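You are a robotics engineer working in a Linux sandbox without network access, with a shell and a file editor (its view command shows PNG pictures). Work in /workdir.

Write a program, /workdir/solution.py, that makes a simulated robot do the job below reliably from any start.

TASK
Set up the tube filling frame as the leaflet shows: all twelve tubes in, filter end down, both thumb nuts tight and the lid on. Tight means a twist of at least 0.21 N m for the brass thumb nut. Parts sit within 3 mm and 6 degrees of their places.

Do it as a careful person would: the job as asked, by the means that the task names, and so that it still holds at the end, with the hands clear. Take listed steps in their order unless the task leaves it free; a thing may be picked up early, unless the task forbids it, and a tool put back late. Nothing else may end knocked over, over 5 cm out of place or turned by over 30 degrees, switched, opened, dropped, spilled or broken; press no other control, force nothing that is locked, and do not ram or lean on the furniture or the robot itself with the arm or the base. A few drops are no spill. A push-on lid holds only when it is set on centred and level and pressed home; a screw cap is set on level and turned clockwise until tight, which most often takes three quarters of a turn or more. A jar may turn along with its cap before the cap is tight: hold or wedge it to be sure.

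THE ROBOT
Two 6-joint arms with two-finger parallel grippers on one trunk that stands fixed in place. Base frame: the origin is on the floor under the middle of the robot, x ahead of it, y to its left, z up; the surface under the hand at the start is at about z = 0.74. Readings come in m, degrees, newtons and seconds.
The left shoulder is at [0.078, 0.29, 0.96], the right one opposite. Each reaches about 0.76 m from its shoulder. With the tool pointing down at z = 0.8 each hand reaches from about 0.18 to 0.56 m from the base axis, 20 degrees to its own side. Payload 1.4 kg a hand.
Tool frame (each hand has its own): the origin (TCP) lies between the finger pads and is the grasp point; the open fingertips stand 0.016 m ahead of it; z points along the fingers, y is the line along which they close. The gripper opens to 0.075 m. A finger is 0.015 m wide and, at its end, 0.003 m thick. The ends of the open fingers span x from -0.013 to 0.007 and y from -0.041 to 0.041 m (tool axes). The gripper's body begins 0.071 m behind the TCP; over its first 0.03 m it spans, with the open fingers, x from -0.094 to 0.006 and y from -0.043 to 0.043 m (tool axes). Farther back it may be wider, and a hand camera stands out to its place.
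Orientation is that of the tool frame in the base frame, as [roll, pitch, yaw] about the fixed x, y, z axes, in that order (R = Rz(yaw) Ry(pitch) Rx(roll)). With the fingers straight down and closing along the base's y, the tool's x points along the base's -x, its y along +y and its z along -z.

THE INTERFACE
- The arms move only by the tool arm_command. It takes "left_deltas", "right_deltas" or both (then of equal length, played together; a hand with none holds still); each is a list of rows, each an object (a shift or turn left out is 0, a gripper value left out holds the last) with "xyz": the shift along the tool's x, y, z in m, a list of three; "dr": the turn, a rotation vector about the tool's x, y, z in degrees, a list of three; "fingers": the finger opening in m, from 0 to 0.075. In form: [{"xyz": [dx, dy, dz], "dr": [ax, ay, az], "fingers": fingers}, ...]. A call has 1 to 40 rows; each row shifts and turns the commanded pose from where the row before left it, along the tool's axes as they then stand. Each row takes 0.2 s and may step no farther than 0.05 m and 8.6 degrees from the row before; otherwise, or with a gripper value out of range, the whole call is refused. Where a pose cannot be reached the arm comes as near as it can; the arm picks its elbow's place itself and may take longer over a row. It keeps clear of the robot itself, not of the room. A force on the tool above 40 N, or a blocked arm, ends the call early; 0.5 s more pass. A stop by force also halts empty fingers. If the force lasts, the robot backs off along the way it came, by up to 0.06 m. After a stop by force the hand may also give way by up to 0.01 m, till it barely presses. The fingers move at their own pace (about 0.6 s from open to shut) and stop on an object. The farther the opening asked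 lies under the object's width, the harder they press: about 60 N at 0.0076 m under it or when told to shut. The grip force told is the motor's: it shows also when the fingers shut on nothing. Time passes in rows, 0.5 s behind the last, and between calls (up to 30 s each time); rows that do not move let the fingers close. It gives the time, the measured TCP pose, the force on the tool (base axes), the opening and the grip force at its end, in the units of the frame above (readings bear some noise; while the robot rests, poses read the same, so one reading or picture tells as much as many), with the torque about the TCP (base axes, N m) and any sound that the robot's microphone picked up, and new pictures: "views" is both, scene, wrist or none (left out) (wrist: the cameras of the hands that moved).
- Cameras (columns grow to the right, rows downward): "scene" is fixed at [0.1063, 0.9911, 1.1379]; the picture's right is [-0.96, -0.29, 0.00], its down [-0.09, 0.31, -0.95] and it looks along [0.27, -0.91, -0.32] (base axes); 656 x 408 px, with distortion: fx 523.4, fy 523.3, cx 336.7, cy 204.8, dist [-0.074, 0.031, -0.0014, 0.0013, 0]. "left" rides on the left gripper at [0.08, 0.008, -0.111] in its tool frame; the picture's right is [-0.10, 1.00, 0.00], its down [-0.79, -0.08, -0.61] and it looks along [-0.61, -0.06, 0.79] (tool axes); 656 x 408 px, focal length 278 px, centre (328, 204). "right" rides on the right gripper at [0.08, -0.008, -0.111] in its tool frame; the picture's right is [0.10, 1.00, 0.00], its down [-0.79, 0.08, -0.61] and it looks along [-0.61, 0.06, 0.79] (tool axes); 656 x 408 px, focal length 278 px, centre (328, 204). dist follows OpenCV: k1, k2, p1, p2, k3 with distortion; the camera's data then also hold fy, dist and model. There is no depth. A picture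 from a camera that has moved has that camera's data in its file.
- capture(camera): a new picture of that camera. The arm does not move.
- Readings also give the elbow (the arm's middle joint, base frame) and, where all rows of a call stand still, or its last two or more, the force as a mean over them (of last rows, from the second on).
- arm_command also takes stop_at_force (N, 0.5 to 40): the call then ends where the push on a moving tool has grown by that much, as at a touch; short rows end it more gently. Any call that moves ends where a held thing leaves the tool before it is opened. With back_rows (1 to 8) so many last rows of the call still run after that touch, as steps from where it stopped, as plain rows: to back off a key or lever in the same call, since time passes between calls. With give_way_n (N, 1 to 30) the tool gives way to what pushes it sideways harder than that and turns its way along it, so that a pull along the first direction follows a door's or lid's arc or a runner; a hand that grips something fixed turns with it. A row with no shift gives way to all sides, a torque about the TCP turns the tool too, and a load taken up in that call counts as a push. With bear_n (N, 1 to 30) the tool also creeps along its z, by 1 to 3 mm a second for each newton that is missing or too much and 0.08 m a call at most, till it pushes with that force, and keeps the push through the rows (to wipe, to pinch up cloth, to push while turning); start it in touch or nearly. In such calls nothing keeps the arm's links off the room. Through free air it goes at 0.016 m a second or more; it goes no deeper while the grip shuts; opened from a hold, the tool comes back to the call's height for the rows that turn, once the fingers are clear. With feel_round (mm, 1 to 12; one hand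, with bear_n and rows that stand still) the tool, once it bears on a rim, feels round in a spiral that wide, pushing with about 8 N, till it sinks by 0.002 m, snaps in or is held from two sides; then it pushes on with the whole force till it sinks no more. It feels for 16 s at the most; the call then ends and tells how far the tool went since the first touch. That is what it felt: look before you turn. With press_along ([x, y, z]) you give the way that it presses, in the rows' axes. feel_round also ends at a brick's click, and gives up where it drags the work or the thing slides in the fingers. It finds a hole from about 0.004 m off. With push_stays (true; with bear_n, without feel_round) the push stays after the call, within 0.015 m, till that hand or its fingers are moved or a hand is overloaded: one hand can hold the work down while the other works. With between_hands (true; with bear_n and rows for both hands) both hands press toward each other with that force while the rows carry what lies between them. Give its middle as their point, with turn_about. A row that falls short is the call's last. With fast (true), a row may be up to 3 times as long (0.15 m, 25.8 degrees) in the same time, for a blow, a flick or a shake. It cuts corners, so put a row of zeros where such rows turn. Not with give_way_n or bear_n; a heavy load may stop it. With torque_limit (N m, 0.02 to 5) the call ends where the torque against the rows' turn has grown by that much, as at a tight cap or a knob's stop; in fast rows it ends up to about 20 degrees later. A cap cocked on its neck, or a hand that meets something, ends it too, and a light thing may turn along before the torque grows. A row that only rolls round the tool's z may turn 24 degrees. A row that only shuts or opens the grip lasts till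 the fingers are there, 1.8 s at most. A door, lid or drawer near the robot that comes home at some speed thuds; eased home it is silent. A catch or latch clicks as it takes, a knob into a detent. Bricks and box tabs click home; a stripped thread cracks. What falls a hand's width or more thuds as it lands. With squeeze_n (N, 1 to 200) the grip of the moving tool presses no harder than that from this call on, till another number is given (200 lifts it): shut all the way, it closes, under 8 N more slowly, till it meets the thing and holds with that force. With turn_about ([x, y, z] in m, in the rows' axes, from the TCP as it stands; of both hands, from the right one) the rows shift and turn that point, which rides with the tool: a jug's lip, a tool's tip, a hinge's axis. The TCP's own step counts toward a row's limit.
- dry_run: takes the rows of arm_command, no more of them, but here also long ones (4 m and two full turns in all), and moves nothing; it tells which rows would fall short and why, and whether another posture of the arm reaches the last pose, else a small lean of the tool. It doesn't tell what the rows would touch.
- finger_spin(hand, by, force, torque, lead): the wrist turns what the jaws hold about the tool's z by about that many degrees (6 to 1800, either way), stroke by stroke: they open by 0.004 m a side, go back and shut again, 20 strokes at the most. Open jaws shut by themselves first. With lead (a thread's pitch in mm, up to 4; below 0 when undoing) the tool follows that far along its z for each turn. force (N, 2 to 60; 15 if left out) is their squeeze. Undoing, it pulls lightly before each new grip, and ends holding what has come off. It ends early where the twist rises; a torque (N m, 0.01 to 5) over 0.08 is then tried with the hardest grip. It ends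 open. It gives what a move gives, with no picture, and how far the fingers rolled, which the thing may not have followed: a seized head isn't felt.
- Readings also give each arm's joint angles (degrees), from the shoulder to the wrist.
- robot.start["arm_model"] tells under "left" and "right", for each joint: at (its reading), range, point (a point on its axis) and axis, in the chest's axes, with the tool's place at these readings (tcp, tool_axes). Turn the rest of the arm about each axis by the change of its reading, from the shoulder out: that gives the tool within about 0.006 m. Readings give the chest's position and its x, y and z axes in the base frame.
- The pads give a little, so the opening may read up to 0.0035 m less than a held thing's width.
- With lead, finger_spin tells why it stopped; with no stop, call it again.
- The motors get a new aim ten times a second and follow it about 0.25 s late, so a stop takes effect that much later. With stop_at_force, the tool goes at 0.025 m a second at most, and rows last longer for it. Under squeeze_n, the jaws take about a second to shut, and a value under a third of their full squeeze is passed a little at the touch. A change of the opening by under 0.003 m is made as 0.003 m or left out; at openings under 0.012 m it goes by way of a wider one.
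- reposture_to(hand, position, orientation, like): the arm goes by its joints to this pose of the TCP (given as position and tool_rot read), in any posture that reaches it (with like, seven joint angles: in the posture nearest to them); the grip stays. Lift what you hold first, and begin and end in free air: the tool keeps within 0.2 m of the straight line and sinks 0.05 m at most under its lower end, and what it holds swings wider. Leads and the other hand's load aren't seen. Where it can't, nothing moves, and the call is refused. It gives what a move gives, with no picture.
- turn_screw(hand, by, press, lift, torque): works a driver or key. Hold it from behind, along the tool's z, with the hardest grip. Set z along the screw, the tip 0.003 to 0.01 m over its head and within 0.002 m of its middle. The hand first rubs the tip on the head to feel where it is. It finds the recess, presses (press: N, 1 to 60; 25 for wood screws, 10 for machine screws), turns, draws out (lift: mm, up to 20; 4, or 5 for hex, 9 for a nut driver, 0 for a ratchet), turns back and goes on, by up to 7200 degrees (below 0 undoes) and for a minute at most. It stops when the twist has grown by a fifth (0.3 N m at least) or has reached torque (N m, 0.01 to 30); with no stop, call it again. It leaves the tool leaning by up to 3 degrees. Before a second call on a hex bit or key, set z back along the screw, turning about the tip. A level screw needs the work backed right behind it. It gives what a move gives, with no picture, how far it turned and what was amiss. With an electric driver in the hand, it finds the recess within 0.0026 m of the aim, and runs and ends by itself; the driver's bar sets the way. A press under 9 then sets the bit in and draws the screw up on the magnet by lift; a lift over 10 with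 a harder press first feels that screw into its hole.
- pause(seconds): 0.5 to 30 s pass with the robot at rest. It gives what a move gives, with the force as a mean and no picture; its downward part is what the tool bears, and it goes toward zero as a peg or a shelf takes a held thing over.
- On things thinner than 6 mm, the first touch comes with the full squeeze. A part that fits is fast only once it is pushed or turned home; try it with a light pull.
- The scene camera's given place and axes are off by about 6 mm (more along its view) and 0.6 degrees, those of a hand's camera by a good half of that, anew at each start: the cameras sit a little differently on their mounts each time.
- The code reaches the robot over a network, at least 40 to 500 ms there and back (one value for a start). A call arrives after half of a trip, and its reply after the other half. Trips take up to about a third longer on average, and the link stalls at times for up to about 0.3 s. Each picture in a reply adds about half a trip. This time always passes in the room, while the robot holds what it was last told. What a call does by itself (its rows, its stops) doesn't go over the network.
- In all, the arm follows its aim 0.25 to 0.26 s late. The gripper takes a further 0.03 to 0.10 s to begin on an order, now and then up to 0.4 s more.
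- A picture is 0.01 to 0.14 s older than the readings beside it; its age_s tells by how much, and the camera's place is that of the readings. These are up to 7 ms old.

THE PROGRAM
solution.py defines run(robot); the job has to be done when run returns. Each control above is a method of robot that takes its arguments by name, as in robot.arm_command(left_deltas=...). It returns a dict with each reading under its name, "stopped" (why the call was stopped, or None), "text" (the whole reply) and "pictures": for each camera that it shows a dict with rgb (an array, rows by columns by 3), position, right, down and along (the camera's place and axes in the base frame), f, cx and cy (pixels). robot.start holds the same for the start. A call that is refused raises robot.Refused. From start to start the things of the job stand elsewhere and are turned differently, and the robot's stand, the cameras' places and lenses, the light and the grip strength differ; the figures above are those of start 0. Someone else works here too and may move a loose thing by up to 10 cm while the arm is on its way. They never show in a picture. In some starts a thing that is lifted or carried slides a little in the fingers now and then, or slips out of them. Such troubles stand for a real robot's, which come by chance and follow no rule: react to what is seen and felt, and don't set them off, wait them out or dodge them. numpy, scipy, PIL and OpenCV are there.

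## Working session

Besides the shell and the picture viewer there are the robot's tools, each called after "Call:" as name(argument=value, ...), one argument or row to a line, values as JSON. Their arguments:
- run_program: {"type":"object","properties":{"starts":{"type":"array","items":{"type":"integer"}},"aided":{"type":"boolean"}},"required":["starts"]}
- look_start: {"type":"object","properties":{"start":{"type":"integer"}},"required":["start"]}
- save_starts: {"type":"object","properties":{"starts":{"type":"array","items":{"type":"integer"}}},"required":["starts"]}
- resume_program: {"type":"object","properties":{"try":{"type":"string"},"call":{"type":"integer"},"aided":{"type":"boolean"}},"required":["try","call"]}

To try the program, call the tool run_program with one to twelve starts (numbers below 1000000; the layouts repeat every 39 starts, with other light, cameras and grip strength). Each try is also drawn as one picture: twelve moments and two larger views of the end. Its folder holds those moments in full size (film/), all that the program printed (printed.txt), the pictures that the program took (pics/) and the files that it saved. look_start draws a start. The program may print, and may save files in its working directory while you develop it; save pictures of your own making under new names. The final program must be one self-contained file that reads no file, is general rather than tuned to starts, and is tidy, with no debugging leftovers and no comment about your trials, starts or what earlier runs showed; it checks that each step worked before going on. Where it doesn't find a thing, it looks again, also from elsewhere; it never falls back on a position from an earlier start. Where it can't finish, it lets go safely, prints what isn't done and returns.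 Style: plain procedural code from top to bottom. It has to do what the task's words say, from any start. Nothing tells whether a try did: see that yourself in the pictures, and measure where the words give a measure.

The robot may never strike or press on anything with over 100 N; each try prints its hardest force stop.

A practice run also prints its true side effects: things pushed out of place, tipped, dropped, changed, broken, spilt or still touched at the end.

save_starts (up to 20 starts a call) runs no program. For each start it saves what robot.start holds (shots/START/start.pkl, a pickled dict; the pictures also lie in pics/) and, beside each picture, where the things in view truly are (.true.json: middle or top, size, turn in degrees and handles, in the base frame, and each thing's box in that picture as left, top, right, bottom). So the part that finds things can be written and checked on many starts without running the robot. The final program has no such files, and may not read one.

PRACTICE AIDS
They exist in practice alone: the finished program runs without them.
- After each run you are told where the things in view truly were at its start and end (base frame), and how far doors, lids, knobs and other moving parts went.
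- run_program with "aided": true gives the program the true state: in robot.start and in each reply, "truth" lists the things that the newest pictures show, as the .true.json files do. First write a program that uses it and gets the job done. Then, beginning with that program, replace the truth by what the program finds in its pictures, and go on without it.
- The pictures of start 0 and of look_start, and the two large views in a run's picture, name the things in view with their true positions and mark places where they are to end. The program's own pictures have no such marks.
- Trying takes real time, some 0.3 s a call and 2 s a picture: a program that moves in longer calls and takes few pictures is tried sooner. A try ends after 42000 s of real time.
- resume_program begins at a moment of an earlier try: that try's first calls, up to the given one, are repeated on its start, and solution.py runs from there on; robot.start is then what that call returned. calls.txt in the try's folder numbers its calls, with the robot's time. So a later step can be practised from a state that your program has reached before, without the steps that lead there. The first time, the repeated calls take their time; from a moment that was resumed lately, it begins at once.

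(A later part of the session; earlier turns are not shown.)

```bash
cd /workdir; cat src/e_plan.py; cat dev/x_pinch.py
```

```text
# ---------------------------------------------------------------- grasps and seats

IMPOSSIBLE = 20
WIDTH = {"base": 8, "pad": 56, "block": 56, "tray": 56, "tube": 8, "sleeve": 22, "nut": 28.5, "lid": 20}
OPENING = {"base": 32, "pad": 75, "block": 75, "tray": 75, "tube": 22, "sleeve": 40, "nut": 46, "lid": 40}
# what a part rests on in the frame, at which places and height, and how far it goes down to get there
SEATS = {
    "pad": ("base", [(0, 0)], 16, POST_TOP - 16),
    "block": ("base", [(0, 0)], 24, POST_TOP - 24),
    "tube": ("block", BLOCK_HOLES, 0, 30),
    "sleeve": ("base", [(x, 0) for x in POSTS], 54, POST_TOP - 54),
    "tray": ("base", [(0, 0)], 125, POST_TOP - 125),
    "nut": ("base", [(x, 0) for x in POSTS], 141, POST_TOP - 141),
    "lid": ("tray", [(0, 0)], 17.5, 6),
}
YAWS = np.arange(0, 360, 15)


def gripping(x, lowest, yaw, tilt, lean=0):
    """A tool pose with the pads about a point this far ahead of a part's middle, and the lower tip at this height."""
    pose = pointing(0, 0, 0, 0, tilt, lean)
    tips = apply(pose, corners((-5, -39, 16), (7, 39, 16)))
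    return turn(2, yaw * DEG) @ shift(x - 6 * pose[0, 2], -6 * pose[1, 2], lowest - tips[:, 2].min()) @ pose


def grasp_table(part):
    """The tool's poses on a part as it takes it and as it then holds it, and what each grasp costs."""
    tilts = (-8, 0, 9, 18, 27, 36, 44)
    rows = {
        "tube": [(0, 72, 0, t, 0, abs(t - 16) / 20) for t in (10, 16, 23, 30, 36, 42, 47)],
        "sleeve": [(-3, np.clip(1.3 * t, 38, 52), 0, t, 0, abs(t - 20) / 30) for t in (0, 10, 20, 30, 40, 50, 58, 68)],
        "nut": [(-2.5, 15.5, 0, t, 0, abs(t - 10) / 25) for t in (0, 10, 20, 30, 40, 49, 56)],
        "lid": [(-2, 12.5, yaw, t, 0, t / 40) for yaw in YAWS[:12] for t in (0, 15, 30, 42, 53)],
        "pad": [(x, 1.5, 0, t, 0, abs(t) / 40 + abs(x) / 70) for x in (2, -30, -58) for t in tilts],
        "block": [(x, 6 - abs(lean) / 4, 0, t, lean, abs(t) / 40 + abs(x) / 30 + abs(lean) / 8)
                  for x in (2, -25) for t in tilts for lean in (0, -8, 8, -15, 15)],
        "tray": [(x, 2.5, 0, t, lean, abs(t) / 40 + abs(x) / 30 + abs(lean) / 6)
                 for x in (0, -35) for t in tilts for lean in (0, -9, 9)],
    }[part]
    taking = np.array([gripping(*row[:5]) for row in rows])
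    return taking, taking @ turn(0, -np.array(rows)[:, 4] * DEG), np.array(rows)[:, 5]


GRASPS = {part: grasp_table(part) for part in SEATS}


def symmetries(name):
    return turn(2, (YAWS if kind(name) in ("tube", "sleeve", "nut") else np.array([0, 180])) * DEG)


def spun(name, poses, grasps):
    """Tool poses for part poses, by grasp and by the turns that leave the part the same."""
    return poses[..., None, None, :, :] @ (symmetries(name) @ grasps[:, None])


def pose_costs(hand, poses, opening=0, maps=None):
    """What tool poses cost for being near the joints' limits and, where maps are given, near to things."""
    angles = true_joints(hand, poses)
    room = joint_room(hand, angles) / DEG
    costs = np.where(room > 0, 1.5 * ramp(room, 16, 0) ** 2, IMPOSSIBLE - room / 4) + 0.15 * abs(angles[..., 4:]).sum(-1)
    if maps is not None and (room > 0).any():
        points = hand_points(hand, opening)
        touching, near = (crowding(hand, angles[room > 0], points, maps, level) for level in (0, 1))
        costs[room > 0] += IMPOSSIBLE * (touching > 0) + np.minimum(near / 60, 2)
    return costs


def table_costs(hand, name, poses, grasps, maps=None):
    """The cost of taking a part from, or setting it on, these poses; by pose, grasp and turn."""
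    tools = spun(name, poses, grasps)
    lifted = shift(0, 0, 30 if kind(name) == "tube" else 15) @ tools
    return np.maximum(pose_costs(hand, tools, OPENING[kind(name)], maps), pose_costs(hand, lifted))


def seat_costs(hand, name, seats, grasps, maps):
    """The cost of seating a part, by seat, grasp and turn, and how far above its seat it has to be let go."""
    tools, depth = spun(name, seats, grasps), SEATS[kind(name)][3]
    sliding = kind(name) in ("pad", "block", "sleeve")
    drops = np.arange(0, 61, 6) if sliding else np.array([8 * (name in TUBES)])
    costs = np.array([pose_costs(hand, shift(0, 0, drop) @ tools, OPENING[kind(name)], maps) + drop / 25
                      for drop in drops])
    return costs.min(0) + pose_costs(hand, shift(0, 0, depth + 10) @ tools), drops[costs.argmin(0)]


def free_seats(name):
    """The places in the frame that are still open to a part. For a tube, those farthest from the hand come first."""
    support, places, height, _ = SEATS[kind(name)]
    taken = [S["pose"][other][:2, 3] for other in children(support) if kind(other) == kind(name) and other != name]
    seats = np.array([shift(x, y, height) for x, y in places if all(length(spot - (x, y)) > 10 for spot in taken)])
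    if kind(name) == "tube":
        distances = length((where(support) @ seats)[:, :3, 3] - SHOULDER[nearer_hand("rack")][:3, 3])
        return seats[[distances.argmax()]]
    return seats


def seat_poses(name):
    """The free seats in the room, also where the part below isn't in the frame yet."""
    support = SEATS[kind(name)][0]
    if support == "base" or seated(support):
        return where(support) @ free_seats(name)
    return where("base") @ shift(0, 0, SEATS[support][2]) @ free_seats(name)


def seated(name):
    return S["parent"].get(name) == SEATS[kind(name)][0]


def nearer_hand(name):
    return "left" if where(name)[1, 3] > 0 else "right"


def in_batches(rate, items):
    """Rate many items a few at a time, which spares memory."""
    return np.concatenate([rate(items[i:i + 200]) for i in range(0, len(items), 200)])


def best(costs):
    return np.unravel_index(costs.argmin(), costs.shape)


def pick_costs(name, maps):
    taking, _, costs = GRASPS[kind(name)]
    return {hand: table_costs(hand, name, where(name), taking, maps) + costs[:, None] for hand in SIDE}


def grasp_poses(name, grasp, spin):
    """The tool's pose on a part as it takes it and as it then holds it."""
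    return [symmetries(name)[spin] @ poses[grasp] for poses in GRASPS[kind(name)][:2]]


def holds_on(name):
    """The tool's pose on a held part as it is and as it was meant to be, and whether these are nearly the same."""
    holds = np.array([inverse(S["pose"][name]), S["hold"][name]])
    return holds, (abs(to_step(inverse(holds[1]) @ holds[0])) < spread(6, 7)).all()


def direct_plan(name):
    """The cheapest way to take a part straight to its seat: cost, hand and grasp."""
    maps, holding, plans = obstacles(), GRASPS[kind(name)][1], []
    for hand, picks in pick_costs(name, maps).items():
        costs = picks + seat_costs(hand, name, seat_poses(name), holding, maps)[0].min((0, 2))[:, None]
        plans.append((costs.min(), hand, grasp_poses(name, *best(costs))))
    return min(plans, key=lambda plan: plan[0])


def onward_costs(name):
    """For each hand and grasp, the cost of seating a part that has been taken."""
    _, holding, costs = GRASPS[kind(name)]
    maps = obstacles([name])
    return {hand: costs + seat_costs(hand, name, seat_poses(name), holding, maps)[0].min((0, 2)) for hand in SIDE}


def outline_points(name):
    _, _, _, _, half_x, half_y, _, _ = SOLIDS[kind(name)][0]
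    return lattice((-half_x, -half_y, 0), (half_x, half_y, 0), 18)


def stage_plan(name, holds, onward, keep_clear=None):
    """The best spot on the table to set a part on: cost, hand, number of the hold, and the part's pose there.

    For each hand, holds gives the tool's poses on the held part and their costs.
    """
    taking, maps = GRASPS[kind(name)][0], obstacles([name])
    blocked = (part_heights(standing([name])) > 0) | (S["ground"] > 0)
    room = distance_from(blocked if keep_clear is None else blocked | keep_clear)
    yaws = np.arange(0, np.pi, np.pi / 18) if len(symmetries(name)) == 2 else np.zeros(1)
    spots = flat(*np.meshgrid(np.arange(200, 720, 18), np.arange(-600, 720, 24), yaws)).reshape(-1, 4, 4)
    index = cells(apply(spots, outline_points(name)))
    gaps, inland = room[index].min(1), S["inland"][index].min(1)
    extra = 2 * ramp(gaps, 65, 15) ** 2 + 2 * ramp(inland, 30, -10) ** 2 + length(spots[:, :2, 3] - where(name)[:2, 3]) / 600
    spots, extra = (each[(gaps > 16) & (inland > (-10 if len(yaws) > 1 else 12))] for each in (spots, extra))

    def rate(chosen, maps):
        sets = [(hand, table_costs(hand, name, spots[chosen], poses, maps) + costs[:, None])
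                for hand, (poses, costs) in holds.items() if len(poses)]
        takes = [(table_costs(hand, name, spots[chosen], taking[costs <= costs.min() + 4], maps).min(2)
                  + costs[costs <= costs.min() + 4]).min(1) for hand, costs in onward.items()]
        return sets, extra[chosen] + np.min([costs.min((1, 2)) for _, costs in sets], 0) + 0.5 * np.min(takes, 0)

    plans = [(np.inf, None, None, None)]
    if not len(spots) or not any(len(poses) for poses, _ in holds.values()):
        return plans[0]
    totals = in_batches(lambda chosen: rate(chosen, None)[1], np.arange(len(spots)))
    for spot in np.argsort(totals)[:150]:
        if totals[spot] + 0.5 > min(plan[0] for plan in plans):
            break
        sets, total = rate([spot], maps)
        hand, costs = min(sets, key=lambda each: each[1].min())
        if costs.min() < IMPOSSIBLE:
            _, hold, spin = best(costs)
            plans.append((total[0], hand, hold, spots[spot] @ symmetries(name)[spin]))
    return min(plans, key=lambda plan: plan[0])


def relay_plan(name, onward, keep_clear=None):
    """The cheapest way to move a part to a better spot: cost, hand and grasp."""
    holding, picks = GRASPS[kind(name)][1], pick_costs(name, obstacles())
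    usable = {hand: np.argsort(costs.min(1))[:min(8, (costs.min(1) < IMPOSSIBLE).sum())] for hand, costs in picks.items()}
    holds = {hand: (holding[grasps], picks[hand].min(1)[grasps]) for hand, grasps in usable.items()}
    cost, hand, hold, _ = stage_plan(name, holds, onward, keep_clear)
    if hand is None:
        return cost, None, None
    grasp = usable[hand][hold]
    return cost, hand, grasp_poses(name, grasp, picks[hand][grasp].argmin())


# ---------------------------------------------------------------- towing

# the height of a post's top, or of the mouth of a post hole
TOW_HEIGHT = {"base": POST_TOP, "pad": 8, "block": 30, "tray": 9}
TOW_STEP = 12


def station_costs(poses):
    """How well the frame could be put together with the base at these poses."""
    def least(hand, x, z, tools, costs):
        return (pose_costs(hand, (poses @ shift(x, 0, z))[:, None] @ np.array(tools)) + costs).min(1)

    def either(name, *arguments):
        return np.min([least(hand, *arguments) + 3 * (hand != nearer_hand(name)) for hand in SIDE], 0)

    tilts, height = np.repeat([0, 10, 20, 27], 2), POST_TOP + 32
    along = [pointing(0, 0, 0, yaw, tilt) for yaw, tilt in zip([0, 180] * 4, tilts)]
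    slants = np.repeat([8, 24, 42], 12)
    round_about = [pointing(0, 0, 0, yaw, tilt) for yaw, tilt in zip(np.tile(YAWS[::2], 3), slants)]
    costs = 2 * either("pad", 0, height, along, np.minimum(tilts, 8) / 8 + tilts / 40)
    costs += either("tray", 0, height, along, tilts / 40)
    for x in POSTS:
        costs += np.min([least(hand, x, height + 10, round_about, (slants / 30) ** 2) for hand in SIDE], 0)
        reach = np.min([length((poses @ shift(x) - SHOULDER[hand])[:, :2, 3]) for hand in SIDE], 0)
        costs += (np.maximum(reach - 490, 0) / 45) ** 2
        costs += least(nearer_hand("rack"), 0.7 * x, 160, round_about, abs(slants - 26) / 15)
    inland = S["inland"][cells(apply(poses, outline_points("base")))].min(1)
    gaps = distance_from(part_heights(["rack"]) > 0)[cells(apply(poses, outline_points("base")))].min(1)
    return costs + 3 * ramp(inland, 20, -25) ** 2 + 4 * ramp(gaps, 70, 10) ** 2


def tow_poses(name):
    """Tool poses for towing, about the point towed, and their costs."""
    if name == "base":
        rows = [(-54 / np.cos(tilt * DEG), yaw, tilt) for yaw in YAWS for tilt in (12, 24, 35, 45, 55)]
        return np.array([pointing(0, 0, *row) for row in rows]), abs(np.array(rows)[:, 2] - 30) / 30
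    slants = list(itertools.product((24, 34, 45), (0, 25, 45))) + [(34, 53), (24, 59)]
    rows = [(yaw, tilt, lean) for yaw in YAWS for tilt, size in slants for lean in {size, -size}]
    costs = abs(np.array(rows)[:, 1] - 36) / 30 + abs(np.array(rows)[:, 2]) / 20
    return np.array([pointing(0, 0, 0, *row) for row in rows]) @ shift(-7, 0, -16), costs


def tow_hold(name, start, end, maps):
    """The best way to hold a part while a point of it is towed: cost, hand, and the tool's pose at the start."""
    poses, costs = tow_poses(name)
    points = np.linspace(start, end, 2 + int(length(end - start) / 45))
    costs = costs + 1.2 * (1 + poses[:, :2, 2] @ unit(end - start) / length(poses[:, :2, 2]))
    tools, plans = shift(*points.T, TOW_HEIGHT[name])[:, None] @ poses, [(np.inf, None, None)]
    for hand in SIDE:
        rough = costs + pose_costs(hand, tools).max(0)
        chosen = np.argsort(rough)[:min(40, (rough < IMPOSSIBLE).sum())]
        if len(chosen):
            fine = costs[chosen] + pose_costs(hand, tools[:, chosen], OPENING["base"] * (name == "base"), maps).max(0)
            plans.append((fine.min(), hand, tools[0, chosen[fine.argmin()]]))
    return min(plans, key=lambda plan: plan[0])


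def tow_step(name, states, posts, ways):
    """Where parts (x, y, yaw) get to as the point at a post is towed a step. The base rides on its far end."""
    axes = np.c_[np.cos(states[:, 2]), np.sin(states[:, 2])]
    trail = 215 if name == "base" else 155
    yaws = states[:, 2] + np.sign(posts) * (axes[:, 0] * ways[:, 1] - axes[:, 1] * ways[:, 0]) * TOW_STEP / trail
    points = states[:, :2] + posts[:, None] * axes + TOW_STEP * ways
    return np.c_[points - posts[:, None] * np.c_[np.cos(yaws), np.sin(yaws)], yaws]


def tow_plan(name, goal_costs, proven):
    """Up to four tows that bring a part to a good pose, and the loose parts that are in their way.

    A tow is its post, its way, and the part's states along it. A plan counts once its last pose is proven.
    """
    maps = obstacles()
    loose = [other for other in children(None) if other not in (name, "rack", "base")
             and min(costs.min() for costs in pick_costs(other, maps).values()) < IMPOSSIBLE]
    room = distance_from((part_heights(standing(loose + family(name))) > 0) | (S["ground"] > 0))
    owners = sum((distance_from(part_heights([other]) > 0) < (38 if name == "base" else 20)) << i
                 for i, other in enumerate(loose)) + np.zeros(GRID_SHAPE, int)
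    tolls = np.array([sum(1.5 + (other in LONG_PARTS) for i, other in enumerate(loose) if hit >> i & 1)
                      for hit in range(1 << len(loose))])
    outline, pose, reach = outline_points(name), where(name), 715 if name == "base" else 750
    needed = min(18, room[cells(apply(pose, outline))].min() - 1)
    beam = [(0.0, np.r_[pose[:2, 3], heading(pose)], 0, [])]
    plans = [(goal_costs(pose[None])[0], 0, [])]
    for _ in range(4):
        origins, posts, angles = (each.ravel() for each in np.meshgrid(range(len(beam)), POSTS, YAWS * DEG))
        ways, hits = np.c_[np.cos(angles), np.sin(angles)], np.array([each[2] for each in beam])[origins]
        paths, alive, ends = [np.array([each[1] for each in beam])[origins]], np.ones(len(origins), bool), []
        reached, least_inland = np.ones((2, len(origins)), bool), -np.inf
        for step in range(22):
            poses = flat(*paths[-1].T)
            points, index = (poses @ shift(posts))[:, :2, 3], cells(apply(poses, outline))
            for i, hand in enumerate(SIDE):
                away = points - SHOULDER[hand][:2, 3]
                reached[i] &= (length(away) < reach) & (length(away) > 240) & ((unit(away) * ways).sum(1) < 0.4)
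            pulled = ((points - poses[:, :2, 3]) * ways).sum(1) > -45
            inland = S["inland"][index].min(1)
            alive &= reached.any(0) & pulled & (room[index].min(1) > needed) & (inland > least_inland)
            least_inland = np.maximum(least_inland, np.minimum(-12, inland - 3))
            hits = hits | np.bitwise_or.reduce(owners[index], 1) * (step > 1)
            ends += [(i, step, hits[i]) for i in np.flatnonzero(alive) if step > 1 and step % 2 == 0]
            paths.append(tow_step(name, paths[-1], posts, ways))
        if not ends:
            break
        paths, (tows, steps, hits) = np.array(paths), np.array(ends).T
        states = paths[steps, tows]
        spent = np.array([each[0] for each in beam])[origins[tows]] + 1 + steps * TOW_STEP / 300
        order = np.argsort(spent + tolls[hits])
        order = order[np.unique((states[order] / (14, 14, 0.13)).round(), axis=0, return_index=True)[1]]
        totals = spent[order] + tolls[hits[order]] + in_batches(goal_costs, flat(*states[order].T))
        ranked = [(total, i, beam[origins[tows[i]]][3] + [(posts[tows[i]], ways[tows[i]], paths[:steps[i] + 1, tows[i]])])
                  for total, i in sorted(zip(totals, order))]
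        plans += [(total, hits[i], moves) for total, i, moves in ranked[:300]]
        varied = np.unique([(states[i] / (45, 45, 0.35)).round() for _, i, _ in ranked], axis=0, return_index=True)[1]
        beam = [(spent[i], states[i], hits[i], moves) for _, i, moves in (ranked[k] for k in sorted(varied)[:45])]
    return first_sound_plan(name, sorted(plans, key=lambda plan: plan[0]), loose, proven)


def tow_ends(post, path):
    return (flat(*path[[0, -1]].T) @ shift(post))[:, :2, 3]


def first_sound_plan(name, plans, loose, proven):
    """Of plans in the order of their cost, the best whose tows a hand can make."""
    spaces, holds, found = {}, {}, (np.inf, [], [])
    for cost, hit, moves in plans[:400]:
        if cost + 1 > found[0]:
            break
        blockers = [other for i, other in enumerate(loose) if hit >> i & 1]
        if hit not in spaces:
            spaces[hit] = obstacles(family(name) + blockers)
        for post, _, path in moves:
            key = (hit, post, path.tobytes())
            if cost < found[0]:
                holds[key] = holds.get(key) or tow_hold(name, *tow_ends(post, path), spaces[hit])[0]
                cost += holds[key] / 2 if holds[key] < IMPOSSIBLE else np.inf
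        if cost < found[0]:
            cost += proven(flat(*moves[-1][2][-1]) if moves else where(name), spaces[hit])
        if cost < found[0]:
            found = (cost, moves, blockers)
    return found[1:]


def fetch_plan(name):
    """Tows that bring a flat part to where a hand can take it."""
    (taking, _, own), onward = GRASPS[kind(name)], onward_costs(name)
    later = {hand: np.minimum(costs, own + 3 + min(each.min() for each in onward.values()))
             for hand, costs in onward.items()}

    def costs(poses, maps=None):
        return np.min([(table_costs(hand, name, poses, taking, maps).min(-1) + later[hand]).min(-1) for hand in SIDE], 0)

    def proven(pose, maps):
        cost = costs(pose, maps)
        return cost - costs(pose) if cost < IMPOSSIBLE else np.inf

    return tow_plan(name, costs, proven)


def swept(name, moves, margin):
    """The part of the table that a part covers along its tows, with a margin."""
    area = np.zeros(GRID_SHAPE, bool)
    for _, _, path in moves:
        area[cells(apply(flat(*path.T), outline_points(name)))] = True
    return distance_from(area) < margin


import harness,numpy as np,traceback
def run(robot):
    m,P=harness.load(robot);m.begin(P);m.survey();m.S['surveyed']=1;S=m.S;DEG=m.DEG
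    def holds(hand,c,r=7,z=20):
        away=m.unit((c-m.SHOULDER[hand])[:2,3]);yaw=np.arctan2(away[1],away[0])/DEG
        return away,m.pointing(*-r*away,z,yaw,69)@m.turn(2,np.array([90,-90])*DEG)@m.shift(-1,0,-16)
    def pinch(hand,name,dist,r,z,sq,lift):
        c=m.shift(*m.where(name)[:3,3]);away,H=holds(hand,c,r,z)
        cost=m.pose_costs(hand,m.shift(*-np.outer(away,(0,25,max(dist,0)+25)))[:,None]@c@H,26,m.obstacles([name])).max(0);hold=H[cost.argmin()]
        m.trace('PINCH',round(m.length((c-m.SHOULDER[hand])[:2,3])),dist,r,z,sq,lift,cost)
        m.approach(hand,name,m.inverse(m.where(name))@m.shift(*-25*away)@c@hold,26)
        goal=lambda:m.shift(*m.where(name)[:3,3])@hold
        m.come_down(hand,m.shift(*-15*away)@goal());m.observe(m.picture(hand))
        m.slide(hand,goal(),3,rest=2);m.settle(hand,goal(),(1,0,16),1.2)
        def tell(t): R=S['reply'];d=m.apply(m.tool(hand),(1,0,16))-m.where(name)[:3,3];m.trace(' ',t,f"r {d[:2]@away:.1f} z {d[2]:.1f} tilt {np.degrees(np.arccos(-m.tool(hand)[2,2])):.0f} open {S['opening'][hand]:.1f} grip {R[hand+'_finger_force']}",R[hand+'_contact_force'])
        m.observe(m.picture(hand));tell('at');t0=m.tool(hand)
        m.set_fingers(hand,0,6,look=True,squeeze_n=sq);tell('shut')
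        try:
            m.slide(hand,m.shift(0,0,lift)@t0,3);tell('lift')
            m.slide(hand,m.shift(*-dist*away,lift)@t0,5,look=True);tell('moved')
            m.slide(hand,m.shift(*-dist*away,2)@t0,3);tell('down')
        except RuntimeError as e: tell('LOST')
        m.set_fingers(hand,26,4)
        m.set_pose(name,None,m.shift(*(m.tool(hand)-t0)[:2,3])@m.where(name),m.on_table(2,4))
        v=m.observe(m.slide(hand,m.shift(*-25*away,2)@m.tool(hand),6,look=True,rest=2))
        m.travel(hand,m.above(hand,m.tool(hand),26));m.trace('RESULT',name in v['shown']);return name in v['shown']
    out=[]
    try:
      for name in m.NUTS:
        maps=m.obstacles([name]);best=(99,);tk,hd,_=m.GRASPS['nut']
        for hand in m.SIDE:
            pc=m.pick_costs(name,m.obstacles())[hand][-1]
            if pc.min()>=20: continue
            for a in range(-60,61,3):
                c=m.shift(*(m.SHOULDER[hand][:2,3]+680*np.array([np.cos(a*DEG),np.sin(a*DEG)])));away,H=holds(hand,c)
                if S['inland'][m.cells(c[:3,3]+(*45*away,0))]<25: continue
                t=m.table_costs(hand,name,c,tk[-1:],maps)[0]
                k=t.min()+m.pose_costs(hand,m.shift(*-np.outer(away,(-40,0,40)))[:,None]@c@H,26,maps).max(0).min()
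                if k<best[0]: best=(k,hand,c@m.symmetries(name)[t.argmin()],pc.argmin())
        if best[0]>=20: out.append('nospot');continue
        _,hand,spot,spin=best
        if not m.pick(hand,name,m.grasp_poses(name,-1,spin)): continue
        m.observe(m.travel(hand,m.above(hand,spot@hd[-1],28),look=True));m.come_down(hand,m.shift(0,0,-1)@spot@hd[-1],1.5);p=m.where(name);m.let_go(hand,name,None,m.flat(p[0,3],p[1,3],m.heading(p)),m.on_table(2,2))
        for dist,r,z,sq,lift in ((-40,7,20,20,8),(40,7,20,20,8),(-40,6,20,20,3),(40,6,20,200,8),(40,8,20,20,8)):
            ok=pinch(hand,name,dist,r,z,sq,lift);out.append(ok)
            if not ok: break
        if not ok: m.forget(name)
        else: break
    except Exception: print(traceback.format_exc()[-300:])
    harness.save(m);print(out)
```

```bash
cd /workdir; cat src/f_watch.py src/h_end.py; cat src/d_move.py
```

```text
# ---------------------------------------------------------------- keeping track of the parts

SURE = 0.6


def rest_poses(name):
    """The ways a part can lie on the table, the proper one first."""
    return [np.eye(4)]


def bulk(view, name):
    """Of a part and the long parts on it, those that a picture should show, the plainest first."""
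    members = [name] + [child for child in children(name) if child in LONG_PARTS]
    return sorted((member for member in members if view["shares"][member] is not None),
                  key=view["weights"].get, reverse=True)


def agreement(view, name):
    """The share of their edges that fit."""
    weights = np.array([view["weights"][member] for member in bulk(view, name)])
    return weights @ [view["shares"][member] for member in bulk(view, name)] / max(weights.sum(), 1)


def refit(view, name, deviations, frame=None):
    """Fit a part that may have shifted a little."""
    before, shares, needed = remember(), dict(view["shares"]), max(0.66, agreement(view, name) + 0.1)
    loosen(name, deviations, frame)
    plainest = bulk(view, name)[0]
    share = fit(view, plainest, search=True)
    if (share or 0) >= SURE:
        fit_all(view, [member for member in family(name) if member != plainest])
        view["shares"][plainest] = share
        if agreement(view, name) >= needed:
            return True
    S.update(before)
    view["shares"] = shares
    return False


def observe(view):
    """Correct the filter by a picture. Notes which parts it shows in their places, and which it should have shown."""
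    held = children("left") + children("right")
    for name in held:
        loosen(name, spread(0.25, 0.25))
    fit_all(view, S["pose"])
    if 0 <= max(-1 if share is None else share for share in view["shares"].values()) < SURE:
        view.update(picture(view["hand"]))
        fit_all(view, S["pose"])
    note_camera(view)
    for name in children(None) + held:
        pose, share = where(name), agreement(view, name)
        if share >= SURE or not bulk(view, name):
            continue
        if name in held:
            if not refit(view, name, spread(4, 4)):
                refit(view, name, spread((2, 14, 2), (6, 1, 6)), tool(S["parent"][name]) @ shift(0, 0, 6))
        elif length(pose[:3, 3] - view["camera"][:3, 3]) < 520 and not refit(view, name, on_table(3, 4)):
            if share < 0.4 and detect([view], name, resting(name), pose[:2, 3], 130):
                fit_all(view, family(name))
            elif share < 0.35:
                S["doubted"].add(name)
    view["hidden"] = {name for name, share in view["shares"].items() if share is None}
    view["shown"] = {name for name, share in view["shares"].items() if max(share or 0, agreement(view, name)) >= SURE}
    S["doubted"] -= view["shown"]
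    return view


def resting(name):
    """How a part on the table lies, without its place and heading."""
    pose = where(name)
    return min(rest_poses(name), key=lambda rest: length(rest[2, :3] - pose[2, :3]))


def viewpoint(hand, points, owners, across):
    """A free pose from which this hand's camera has these points near and in plain sight, and its cost.

    It looks across a given direction if it can, and stays where it is unless another place is clearly better.
    """
    random, maps, count = S["random"], obstacles(), 1500
    centre, shoulder = points.mean(0), SHOULDER[hand][:3, 3]
    azimuth = np.arctan2(*(centre - shoulder)[1::-1]) / DEG
    poses = pointing(0, 0, 0, azimuth + random.uniform(-85, 85, count), random.uniform(-25, 50, count))
    rays = unit(np.c_[random.uniform((-0.8, -0.55), (0.8, -0.12), (count, 2)), np.ones(count)])
    poses[:, :3, 3] = centre - apply(poses @ S["mount"][hand], (rays * random.uniform(200, 520, (count, 1)))[:, None])[:, 0]
    poses[0] = tool(hand)
    cameras, angles = poses @ S["mount"][hand], true_joints(hand, poses)
    local, sights = apply(inverse(cameras), points), centre - cameras[:, :3, 3]
    right, down = (local[..., :2] / np.maximum(local[..., 2:], 1)).transpose(2, 0, 1)
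    framed = (abs(right) < 1.1) & (down > -0.68) & (down < np.minimum(0.7 * abs(right) - 0.1, 0.4))
    costs = length(sights) / 100 + 8 * (1 - framed.mean(1)) + pose_costs(hand, poses) + 0.3 * length(angles - angles[0])
    if across is None:
        costs += random.uniform(0, 0.7, count) + 3 * (length(poses[:, :3, 3] - poses[0, :3, 3]) < 30)
    else:
        costs += 5 * (unit(sights) @ unit(across)) ** 2 - 0.7 * (np.arange(count) == 0)
    chosen = np.argsort(costs)[:400]
    chosen = chosen[(costs[chosen] < IMPOSSIBLE) & (arm_gap(hand, angles[chosen]) > 75 - 12 * (chosen == 0))]
    chosen = chosen[(crowding(hand, angles[chosen], hand_points(hand, 0), maps, 2) == 0) | (chosen == 0)][:40]
    centres, found = balls(OTHER[hand], angles_now(OTHER[hand])), [(np.inf, None)]
    for i in chosen:
        sight = np.linspace(cameras[i, :3, 3], points, 15)[:-2]
        covered = (length(sight[:, :, None] - centres) < 0.8 * BALL_RADII).any((0, 2))
        faces = occluders(cameras[i])
        faces = [each[~np.isin(faces[2] // 10, [PARTS.index(name) for name in owners])] for each in faces]
        covered |= hidden(faces, local[i], np.full(len(points), -1))
        found.append((costs[i] + 8 * covered.mean(), poses[i]))
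    return min(found, key=lambda each: each[0])


def look_at(points, owners=(), hands=SIDE, across=None):
    """Take a picture of some points with the free hand that sees them better."""
    options = [(*viewpoint(hand, points, owners, across), hand) for hand in hands if not children(hand)]
    _, pose, hand = min(options, key=lambda option: option[0])
    if pose is None:
        raise RuntimeError("no place to look from")
    return observe(picture(hand) if np.allclose(pose, tool(hand)) else travel(hand, pose, 0, look=True))


def look_at_part(name, hands=SIDE):
    return look_at(apply(where(name), part_points(name)[::11]), family(name), hands)


def forget(name):
    for member in family(name)[::-1]:
        S["last"][member] = where(member)[:3, 3]
        del S["pose"][member], S["parent"][member]
        S["doubted"].discard(member)


def search(name):
    """Find a part that isn't where it was thought to be: near its last place first, then all over the table."""
    centre, views = S["last"].get(name, np.array([480.0, 50, 0])), []
    for radius in (60, 110, 110, 160, 220, 300, 700, 700, 700, 700, 700, 700):
        spots = GRID[::10, ::10][(S["inland"][::10, ::10] > 0)]
        spots = spots[length(spots[:, :2] - centre[:2]) < max(radius, length(spots[:, :2] - centre[:2]).min() + 60)]
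        middle = spots[S["random"].integers(len(spots))] if radius > 150 else spots.mean(0)
        views = views[-5:] + [look_at(spots[length(spots - middle) < 120])]
        for rest in rest_poses(name):
            if len(views) > 1 and detect(views, name, rest, centre[:2], radius + 60):
                S["doubted"].discard(name)
                return
    raise RuntimeError(f"the {kind(name)} is nowhere to be seen")


def locate(name):
    """Make sure of where a part on the table is."""
    for _ in range(2):
        if name in look_at_part(name)["shown"]:
            return
    if children(name):
        S["last"][name] = where(name)[:3, 3]
    else:
        forget(name)
    search(name)


def clear_doubts():
    for name in PARTS:
        if name not in S["pose"]:
            search(name)
    for name in children(None):
        if name in S["doubted"] and (name != "rack" or children(name)):
            locate(name)




# ---------------------------------------------------------------- nuts, lid and the whole job

TRAY_PLATE, PITCH, STROKE_OPENING = 9, 1.25, 39
# torque limits in N m, which include some of the wrist's friction; the lower one is for a grip that slips
TWIST, LEAST_TWIST = 0.36, 0.29


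def stroke_plan(name):
    """The longest clockwise turn that a hand can give a nut: its cost, the hand, and the tool's poses about the nut."""
    maps, centre, plans = obstacles([name]), shift(*where(name)[:3, 3]), [(np.inf, None, None)]
    for hand, tilt in itertools.product(SIDE, (0, 8, 16, 25, 35, 45)):
        azimuth = np.arctan2(*(centre - SHOULDER[hand])[1::-1, 3])
        tools = turn(2, azimuth + np.arange(100, -101, -5) * DEG) @ gripping(-2, 16.5, 0, tilt)
        good = ((pose_costs(hand, centre @ tools, STROKE_OPENING, maps) < IMPOSSIBLE)
                & (joint_room(hand, true_joints(hand, centre @ tools)) > 3 * DEG))
        tools = tools[max(np.split(np.arange(len(good)), np.flatnonzero(~good)), key=len)[1:]]
        if len(tools) > 6 and pose_costs(hand, shift(0, 0, 40) @ centre @ tools[len(tools) // 2]) < IMPOSSIBLE:
            plans.append((30 / len(tools) + tilt / 40, hand, tools))
    return min(plans, key=lambda plan: plan[0])


def nut_gap(name):
    return (where(name) - where("tray"))[2, 3] - TRAY_PLATE


def swing(hand, name, tools, end, speed=40, **options):
    """Turn the hand about a nut, from the nearest of these poses to the one with this number."""
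    start = (tools[:, :3, :3] * tool(hand)[:3, :3]).sum((1, 2)).argmax()
    numbers = np.r_[np.arange(start, end, 1 if end > start else -1)[1:], end]
    angles = true_joints(hand, shift(*where(name)[:3, 3]) @ tools[numbers])
    return follow(hand, [np.vstack([angles_now(hand), angles])], speed, **options)


def stroke(hand, name, tools, firmly, twist=TWIST):
    """Grip a nut and turn it. Gives how far the hand turned, and whether the twist stopped it.

    A light grip slips once the nut is down. A firm one turns slowly, so that the stop comes in time.
    """
    observe(swing(hand, name, tools, 0, look=True, rest=2))
    settle(hand, shift(*where(name)[:3, 3]) @ tools[0], within=1.2)
    grip(hand, name, firmly)
    tight, start = False, tool(hand)
    try:
        swing(hand, name, tools, len(tools) - 1, 2.5 if firmly else 40, torque_limit=twist)
    except RuntimeError:
        tight = firmly and "torque" in (S["reply"]["stopped"] or "")
    set_fingers(hand, STROKE_OPENING, 3)
    turned = (heading(start) - heading(tool(hand)) + 0.5) % (2 * np.pi) - 0.5
    S["pose"][name][2, 3] -= np.clip(nut_gap(name), 0, PITCH * max(turned, 0) / (2 * np.pi))
    loosen(name, spread(0, (0, 0, 0.5)))
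    return turned, tight


def tighten(name):
    """Screw a nut down. Gives whether it is tight on the tray."""
    _, hand, tools = stroke_plan(name)
    if hand is None:
        raise RuntimeError("no hand can turn the nut")
    middle = len(tools) // 2
    make_room(hand, shift(*where(name)[:3, 3]) @ tools)
    if not approach(hand, name, inverse(where(name)) @ shift(*where(name)[:3, 3]) @ tools[middle], STROKE_OPENING):
        return False
    come_down(hand, shift(*where(name)[:3, 3]) @ tools[middle])
    left = np.inf
    while left > 0:
        turned = max(0.5, stroke(hand, name, tools, False)[0])
        left = min(left - turned, 2 * np.pi * (nut_gap(name) / PITCH + 0.6))
    stops = 0
    for twist in [TWIST] * (2 + 40 // len(tools)) + [LEAST_TWIST] * 4:
        stops = (stops + 1) * stroke(hand, name, tools, True, twist)[1]
        if stops > 1:
            break
    observe(swing(hand, name, tools, middle, look=True, rest=2))
    travel(hand, above(hand, tool(hand), STROKE_OPENING))
    if stops < 2 or nut_gap(name) > 2:
        raise RuntimeError("the nut doesn't come tight")
    return True


def assemble(done):
    """Do the leaflet's steps, and note each one that is done."""
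    if "survey" not in done:
        survey()
        done.append("survey")
    for step in STEPS[len(done):]:
        if step == "base":
            persist(station_base)
        elif step.startswith("tight"):
            persist(tighten, step[6:])
        else:
            persist(advance, next_tube() if kind(step) == "tube" else step)
        done.append(step)


STEPS = ["survey", "base", "pad", "block"] + TUBES + SLEEVES + ["tray"] + NUTS + ["tight " + n for n in NUTS] + ["lid"]


def run(robot):
    begin(robot)
    done = []
    try:
        assemble(done)
    except RuntimeError as mishap:
        print("Giving up:", mishap, "- not done:", ", ".join(STEPS[len(done):]))
    for hand in SIDE:
        park(hand)
# ---------------------------------------------------------------- moving

FRICTION = np.array([0.03, 0.22, 0.1, 0.4, 0.36, 0.45]) * DEG
STIFFNESS = np.array([80, 80, 80, 10, 10, 10])
ELBOW_SCATTER = 0.22 * DEG


def pointing(x, y, z, yaw, tilt=0, lean=0):
    """A tool pose with the fingers down, tilted away from the camera and leaning toward one finger (degrees)."""
    return shift(x, y, z) @ turn(2, yaw * DEG) @ turn(1, (180 - tilt) * DEG) @ turn(0, lean * DEG)


def command(hand, aims, fingers=None, look=False, **options):
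    """Send rows that lead the commanded pose through these joint readings."""
    for start in range(0, len(aims), 40):
        poses = link_frames(hand, np.vstack([S["aim"][hand], aims[start:start + 40]]))[6]
        steps = [to_step(step) for step in inverse(poses[:-1]) @ poses[1:]]
        rows = [dict(xyz=(step[3:] / 1000).round(7).tolist(), dr=(step[:3] / DEG).round(5).tolist()) for step in steps]
        if fingers is not None and start == 0:
            rows[0]["fingers"] = fingers / 1000
        views = "wrist" if look and start + 40 >= len(aims) else "none"
        reply = S["robot"].arm_command(**{hand + "_deltas": rows}, views=views, **options)
        note_readings(reply)
        S["aim"][hand] = aims[start:start + 40][-1]
        if reply["stopped"] or "out of reach" in reply["text"]:
            S["aim"][hand], S["slack"][hand], S["bias"][hand] = S["joints"][hand], np.zeros(6), np.zeros(6)
            raise RuntimeError(reply["stopped"] or "out of reach")
    return picture(hand, reply["pictures"]) if look else None


def picture(hand, pictures=()):
    if hand not in pictures:
        pictures = S["robot"].capture(camera=hand)["pictures"]
    return make_view(hand, pictures[hand])


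def set_fingers(hand, opening, rows=2, look=False, **options):
    return command(hand, np.tile(S["aim"][hand], (rows, 1)), opening, look, **options)


def timed(hand, leg, speed):
    """One posture for each row of a leg, easing in and out."""
    poses = link_frames(hand, leg)[6]
    turns = np.arccos((((poses[1:, :3, :3] * poses[:-1, :3, :3]).sum((1, 2)) - 1) / 2).clip(-1, 1))
    gaps = np.maximum(length(np.diff(poses[:, :3, 3], axis=0)) / speed, turns / (min(7.5, 0.4 * speed) * DEG))
    gaps = np.maximum(gaps, abs(np.diff(leg, axis=0)).max(1) / (8 * DEG))
    progress = np.r_[0, np.cumsum(gaps + 1e-9)]
    for count in itertools.count(1):
        paces = np.minimum(1, np.minimum(np.arange(count) + 1, count - np.arange(count)) / 3)
        if paces.sum() >= progress[-1]:
            marks = np.cumsum(paces) / paces.sum() * progress[-1]
            return np.array([np.interp(marks, progress, column) for column in leg.T]).T


def drive(hand, readings, bias=None, rest=1, **options):
    """Move through joint readings, the first being the present ones, aiming ahead of the joints' friction.

    The aim keeps its present offset from the readings, unless another is given for the end.
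    """
    offset, slack, aims = S["aim"][hand] - S["slack"][hand] - readings[0], S["slack"][hand], []
    offsets = np.linspace(offset, offset if bias is None else bias, len(readings))
    for before, after, offset in zip(readings, readings[1:], offsets[1:]):
        slack = np.where(abs(after - before) > 0.01 * DEG, FRICTION * np.sign(after - before), slack)
        aims.append(after + offset + slack)
    S["slack"][hand] = slack
    return command(hand, np.array(aims + aims[-1:] * rest), **options)


def droop(hand, joints):
    """How far the aim has to lie beyond these readings to bear the hand's load."""
    return -gravity_torques(hand, joints, loads(hand)) / STIFFNESS


def learn_bias(hand):
    """At rest in free air, note how far the readings stay behind the aim."""
    lag = S["aim"][hand] - S["slack"][hand] - S["joints"][hand] - droop(hand, S["joints"][hand])
    S["bias"][hand] = (S["bias"][hand] + lag.clip(-3 * DEG, 3 * DEG)) / 2


def follow(hand, legs, speeds=40, afresh=False, **options):
    """Move along legs of true joint angles at so many mm a row. Afresh, the aim sheds what a touch has added."""
    angles = np.vstack([legs[0][:1]] + [timed(hand, *each) for each in zip(legs, np.broadcast_to(speeds, len(legs)))])
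    if joint_room(hand, angles).min() < min(-4 * DEG, joint_room(hand, angles[0]) - 3 * DEG):
        raise RuntimeError(f"the {hand} arm can't reach there")
    readings = np.array([readings_at(hand, each) for each in angles])
    return drive(hand, readings, S["bias"][hand] + droop(hand, readings[-1]) if afresh else None, **options)


def slide(hand, goal, speed=12, **options):
    """Move the tool straight to a pose."""
    return follow(hand, [straight(hand, tool(hand), goal)], speed, **options)


def travel(hand, goal, opening=None, look=False):
    """Move the tool to a pose by a free way, slowly near things. The fingers change their opening only in free air."""
    legs = route(hand, goal, S["opening"][hand] if opening is None else max(opening, S["opening"][hand]))
    legs = [(leg, speed) for leg, speed in zip(legs, [24] + [30 if children(hand) else 42] * (len(legs) - 2) + [16])
            if abs(leg[-1] - leg[0]).max() > 0.02 * DEG]
    if opening is not None and abs(opening - S["opening"][hand]) > 2 and len(legs) > 1:
        follow(hand, *zip(legs.pop(0)), rest=0)
    if not legs:
        return set_fingers(hand, opening, look=look)
    view = follow(hand, *zip(*legs), True, rest=2, fingers=opening, look=look)
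    learn_bias(hand)
    return view


def levers(hand, point):
    """How a point of the tool moves with each joint."""
    pose, jacobian = true_tool(hand, S["joints"][hand])
    twists = jacobian[:, ARM_SLOT[hand]][:, OFFSET]
    return np.cross(twists[:3].T, apply(pose, point)).T + twists[3:]


def bear(hand, force, point=(0, 0, 0)):
    """Stay in place and push with a force in N, by aiming as far beyond as the soft joints give."""
    joints = S["joints"][hand]
    bias = S["bias"][hand] + droop(hand, joints) + force @ levers(hand, point) / 1000 / STIFFNESS
    drive(hand, np.tile(joints, (6, 1)), bias)


def creep(hand, point, miss):
    """Shift a point of the tool a little in free air, sparing the sticky wrist joints."""
    if S["reply"][hand + "_contact_force"][2] > 10:
        raise RuntimeError(f"the {hand} hand has met something")
    arm = levers(hand, point)[:, :3]
    change = np.pad(np.linalg.solve(arm.T @ arm + 25 ** 2 * np.eye(3), arm.T @ miss), (0, 3))
    if abs(change).max() > 15 * DEG:
        raise RuntimeError(f"the {hand} hand is far from its aim")
    drive(hand, S["joints"][hand] + np.linspace(0, change, 2 + int(length(miss) / 4)), rest=0)


def settle(hand, goal, point=(0, 0, 0), within=1.0, turned=1.5):
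    """Correct the tool till a point of it is where the goal has it. Gives whether it was there already.

    The elbow comes to rest somewhere else after every move, so its share of the miss is only partly made up for.
    """
    for attempt in range(5):
        miss, scatter = apply(goal, point) - apply(tool(hand), point), ELBOW_SCATTER * levers(hand, point)[:, 2]
        weighted = np.linalg.solve(within ** 2 * np.diag([1, 1, 4]) + np.outer(scatter, scatter), miss)
        if length(to_step(inverse(tool(hand)) @ goal)[:3]) > turned * DEG and attempt < 3:
            slide(hand, goal, 4, rest=2)
        elif miss @ weighted > 1:
            creep(hand, point, 0.9 * miss - 0.35 * scatter * (scatter @ weighted))
        else:
            return attempt == 0
    return False


def park(hand):
    goal = pointing(230, 440 * SIDE[hand], 270, 35 * SIDE[hand])
    if length(tool(hand)[:3, 3] - goal[:3, 3]) > 40:
        travel(hand, goal)


# ---------------------------------------------------------------- looking

# x, y, z, yaw, tilt and lean of the left hand; the right one mirrors them
SURVEY = ((290, 130, 245, -5, 0, 0), (440, 110, 215, -20, 18, 0), (480, 330, 215, -70, 15, -12),
          (520, 380, 215, 15, 22, 0), (340, 230, 215, 60, 0, 10), (280, 440, 235, -10, -6, 0))


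def fit_all(view, names):
    view["shares"].update({name: fit(view, name) for name in list(names)})


def missing():
    return [name for name in PARTS[:10] if name not in S["pose"]]


def survey():
    """Look over the table with both hands, find all parts and learn the errors of the arms."""
    S["ground"] = with_robot(160)
    for hand in SIDE:
        fit(make_view(hand, S["robot"].start["pictures"][hand]), hand)
    for hand in SIDE:
        fit(set_fingers(hand, 0, 5, look=True, squeeze_n=10), hand)
    prior, views = remember(), []
    park("right")
    for hand, side in SIDE.items():
        for x, y, z, yaw, tilt, lean in SURVEY[::side]:
            views.append(travel(hand, pointing(x, side * y, z, side * yaw, tilt, side * lean), look=True))
        park(hand)
    for number, play in enumerate((8, 4, 1, 1)):
        S["fits"].clear()
        for view in views:
            age_filter(view["hand"], np.inf, play)
            fit_all(view, S["pose"])
            for name in missing():
                if name in ("block", "pad", "lid", "base") and number < 3:
                    note_camera(view)
                    detect([view], name)
            note_camera(view)
        if number == 2:
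            map_table(views)
            for name in missing():
                detect(views, name)
        else:
            solve_afresh(views, prior, max(1, play / 2))
    map_table(views)
```

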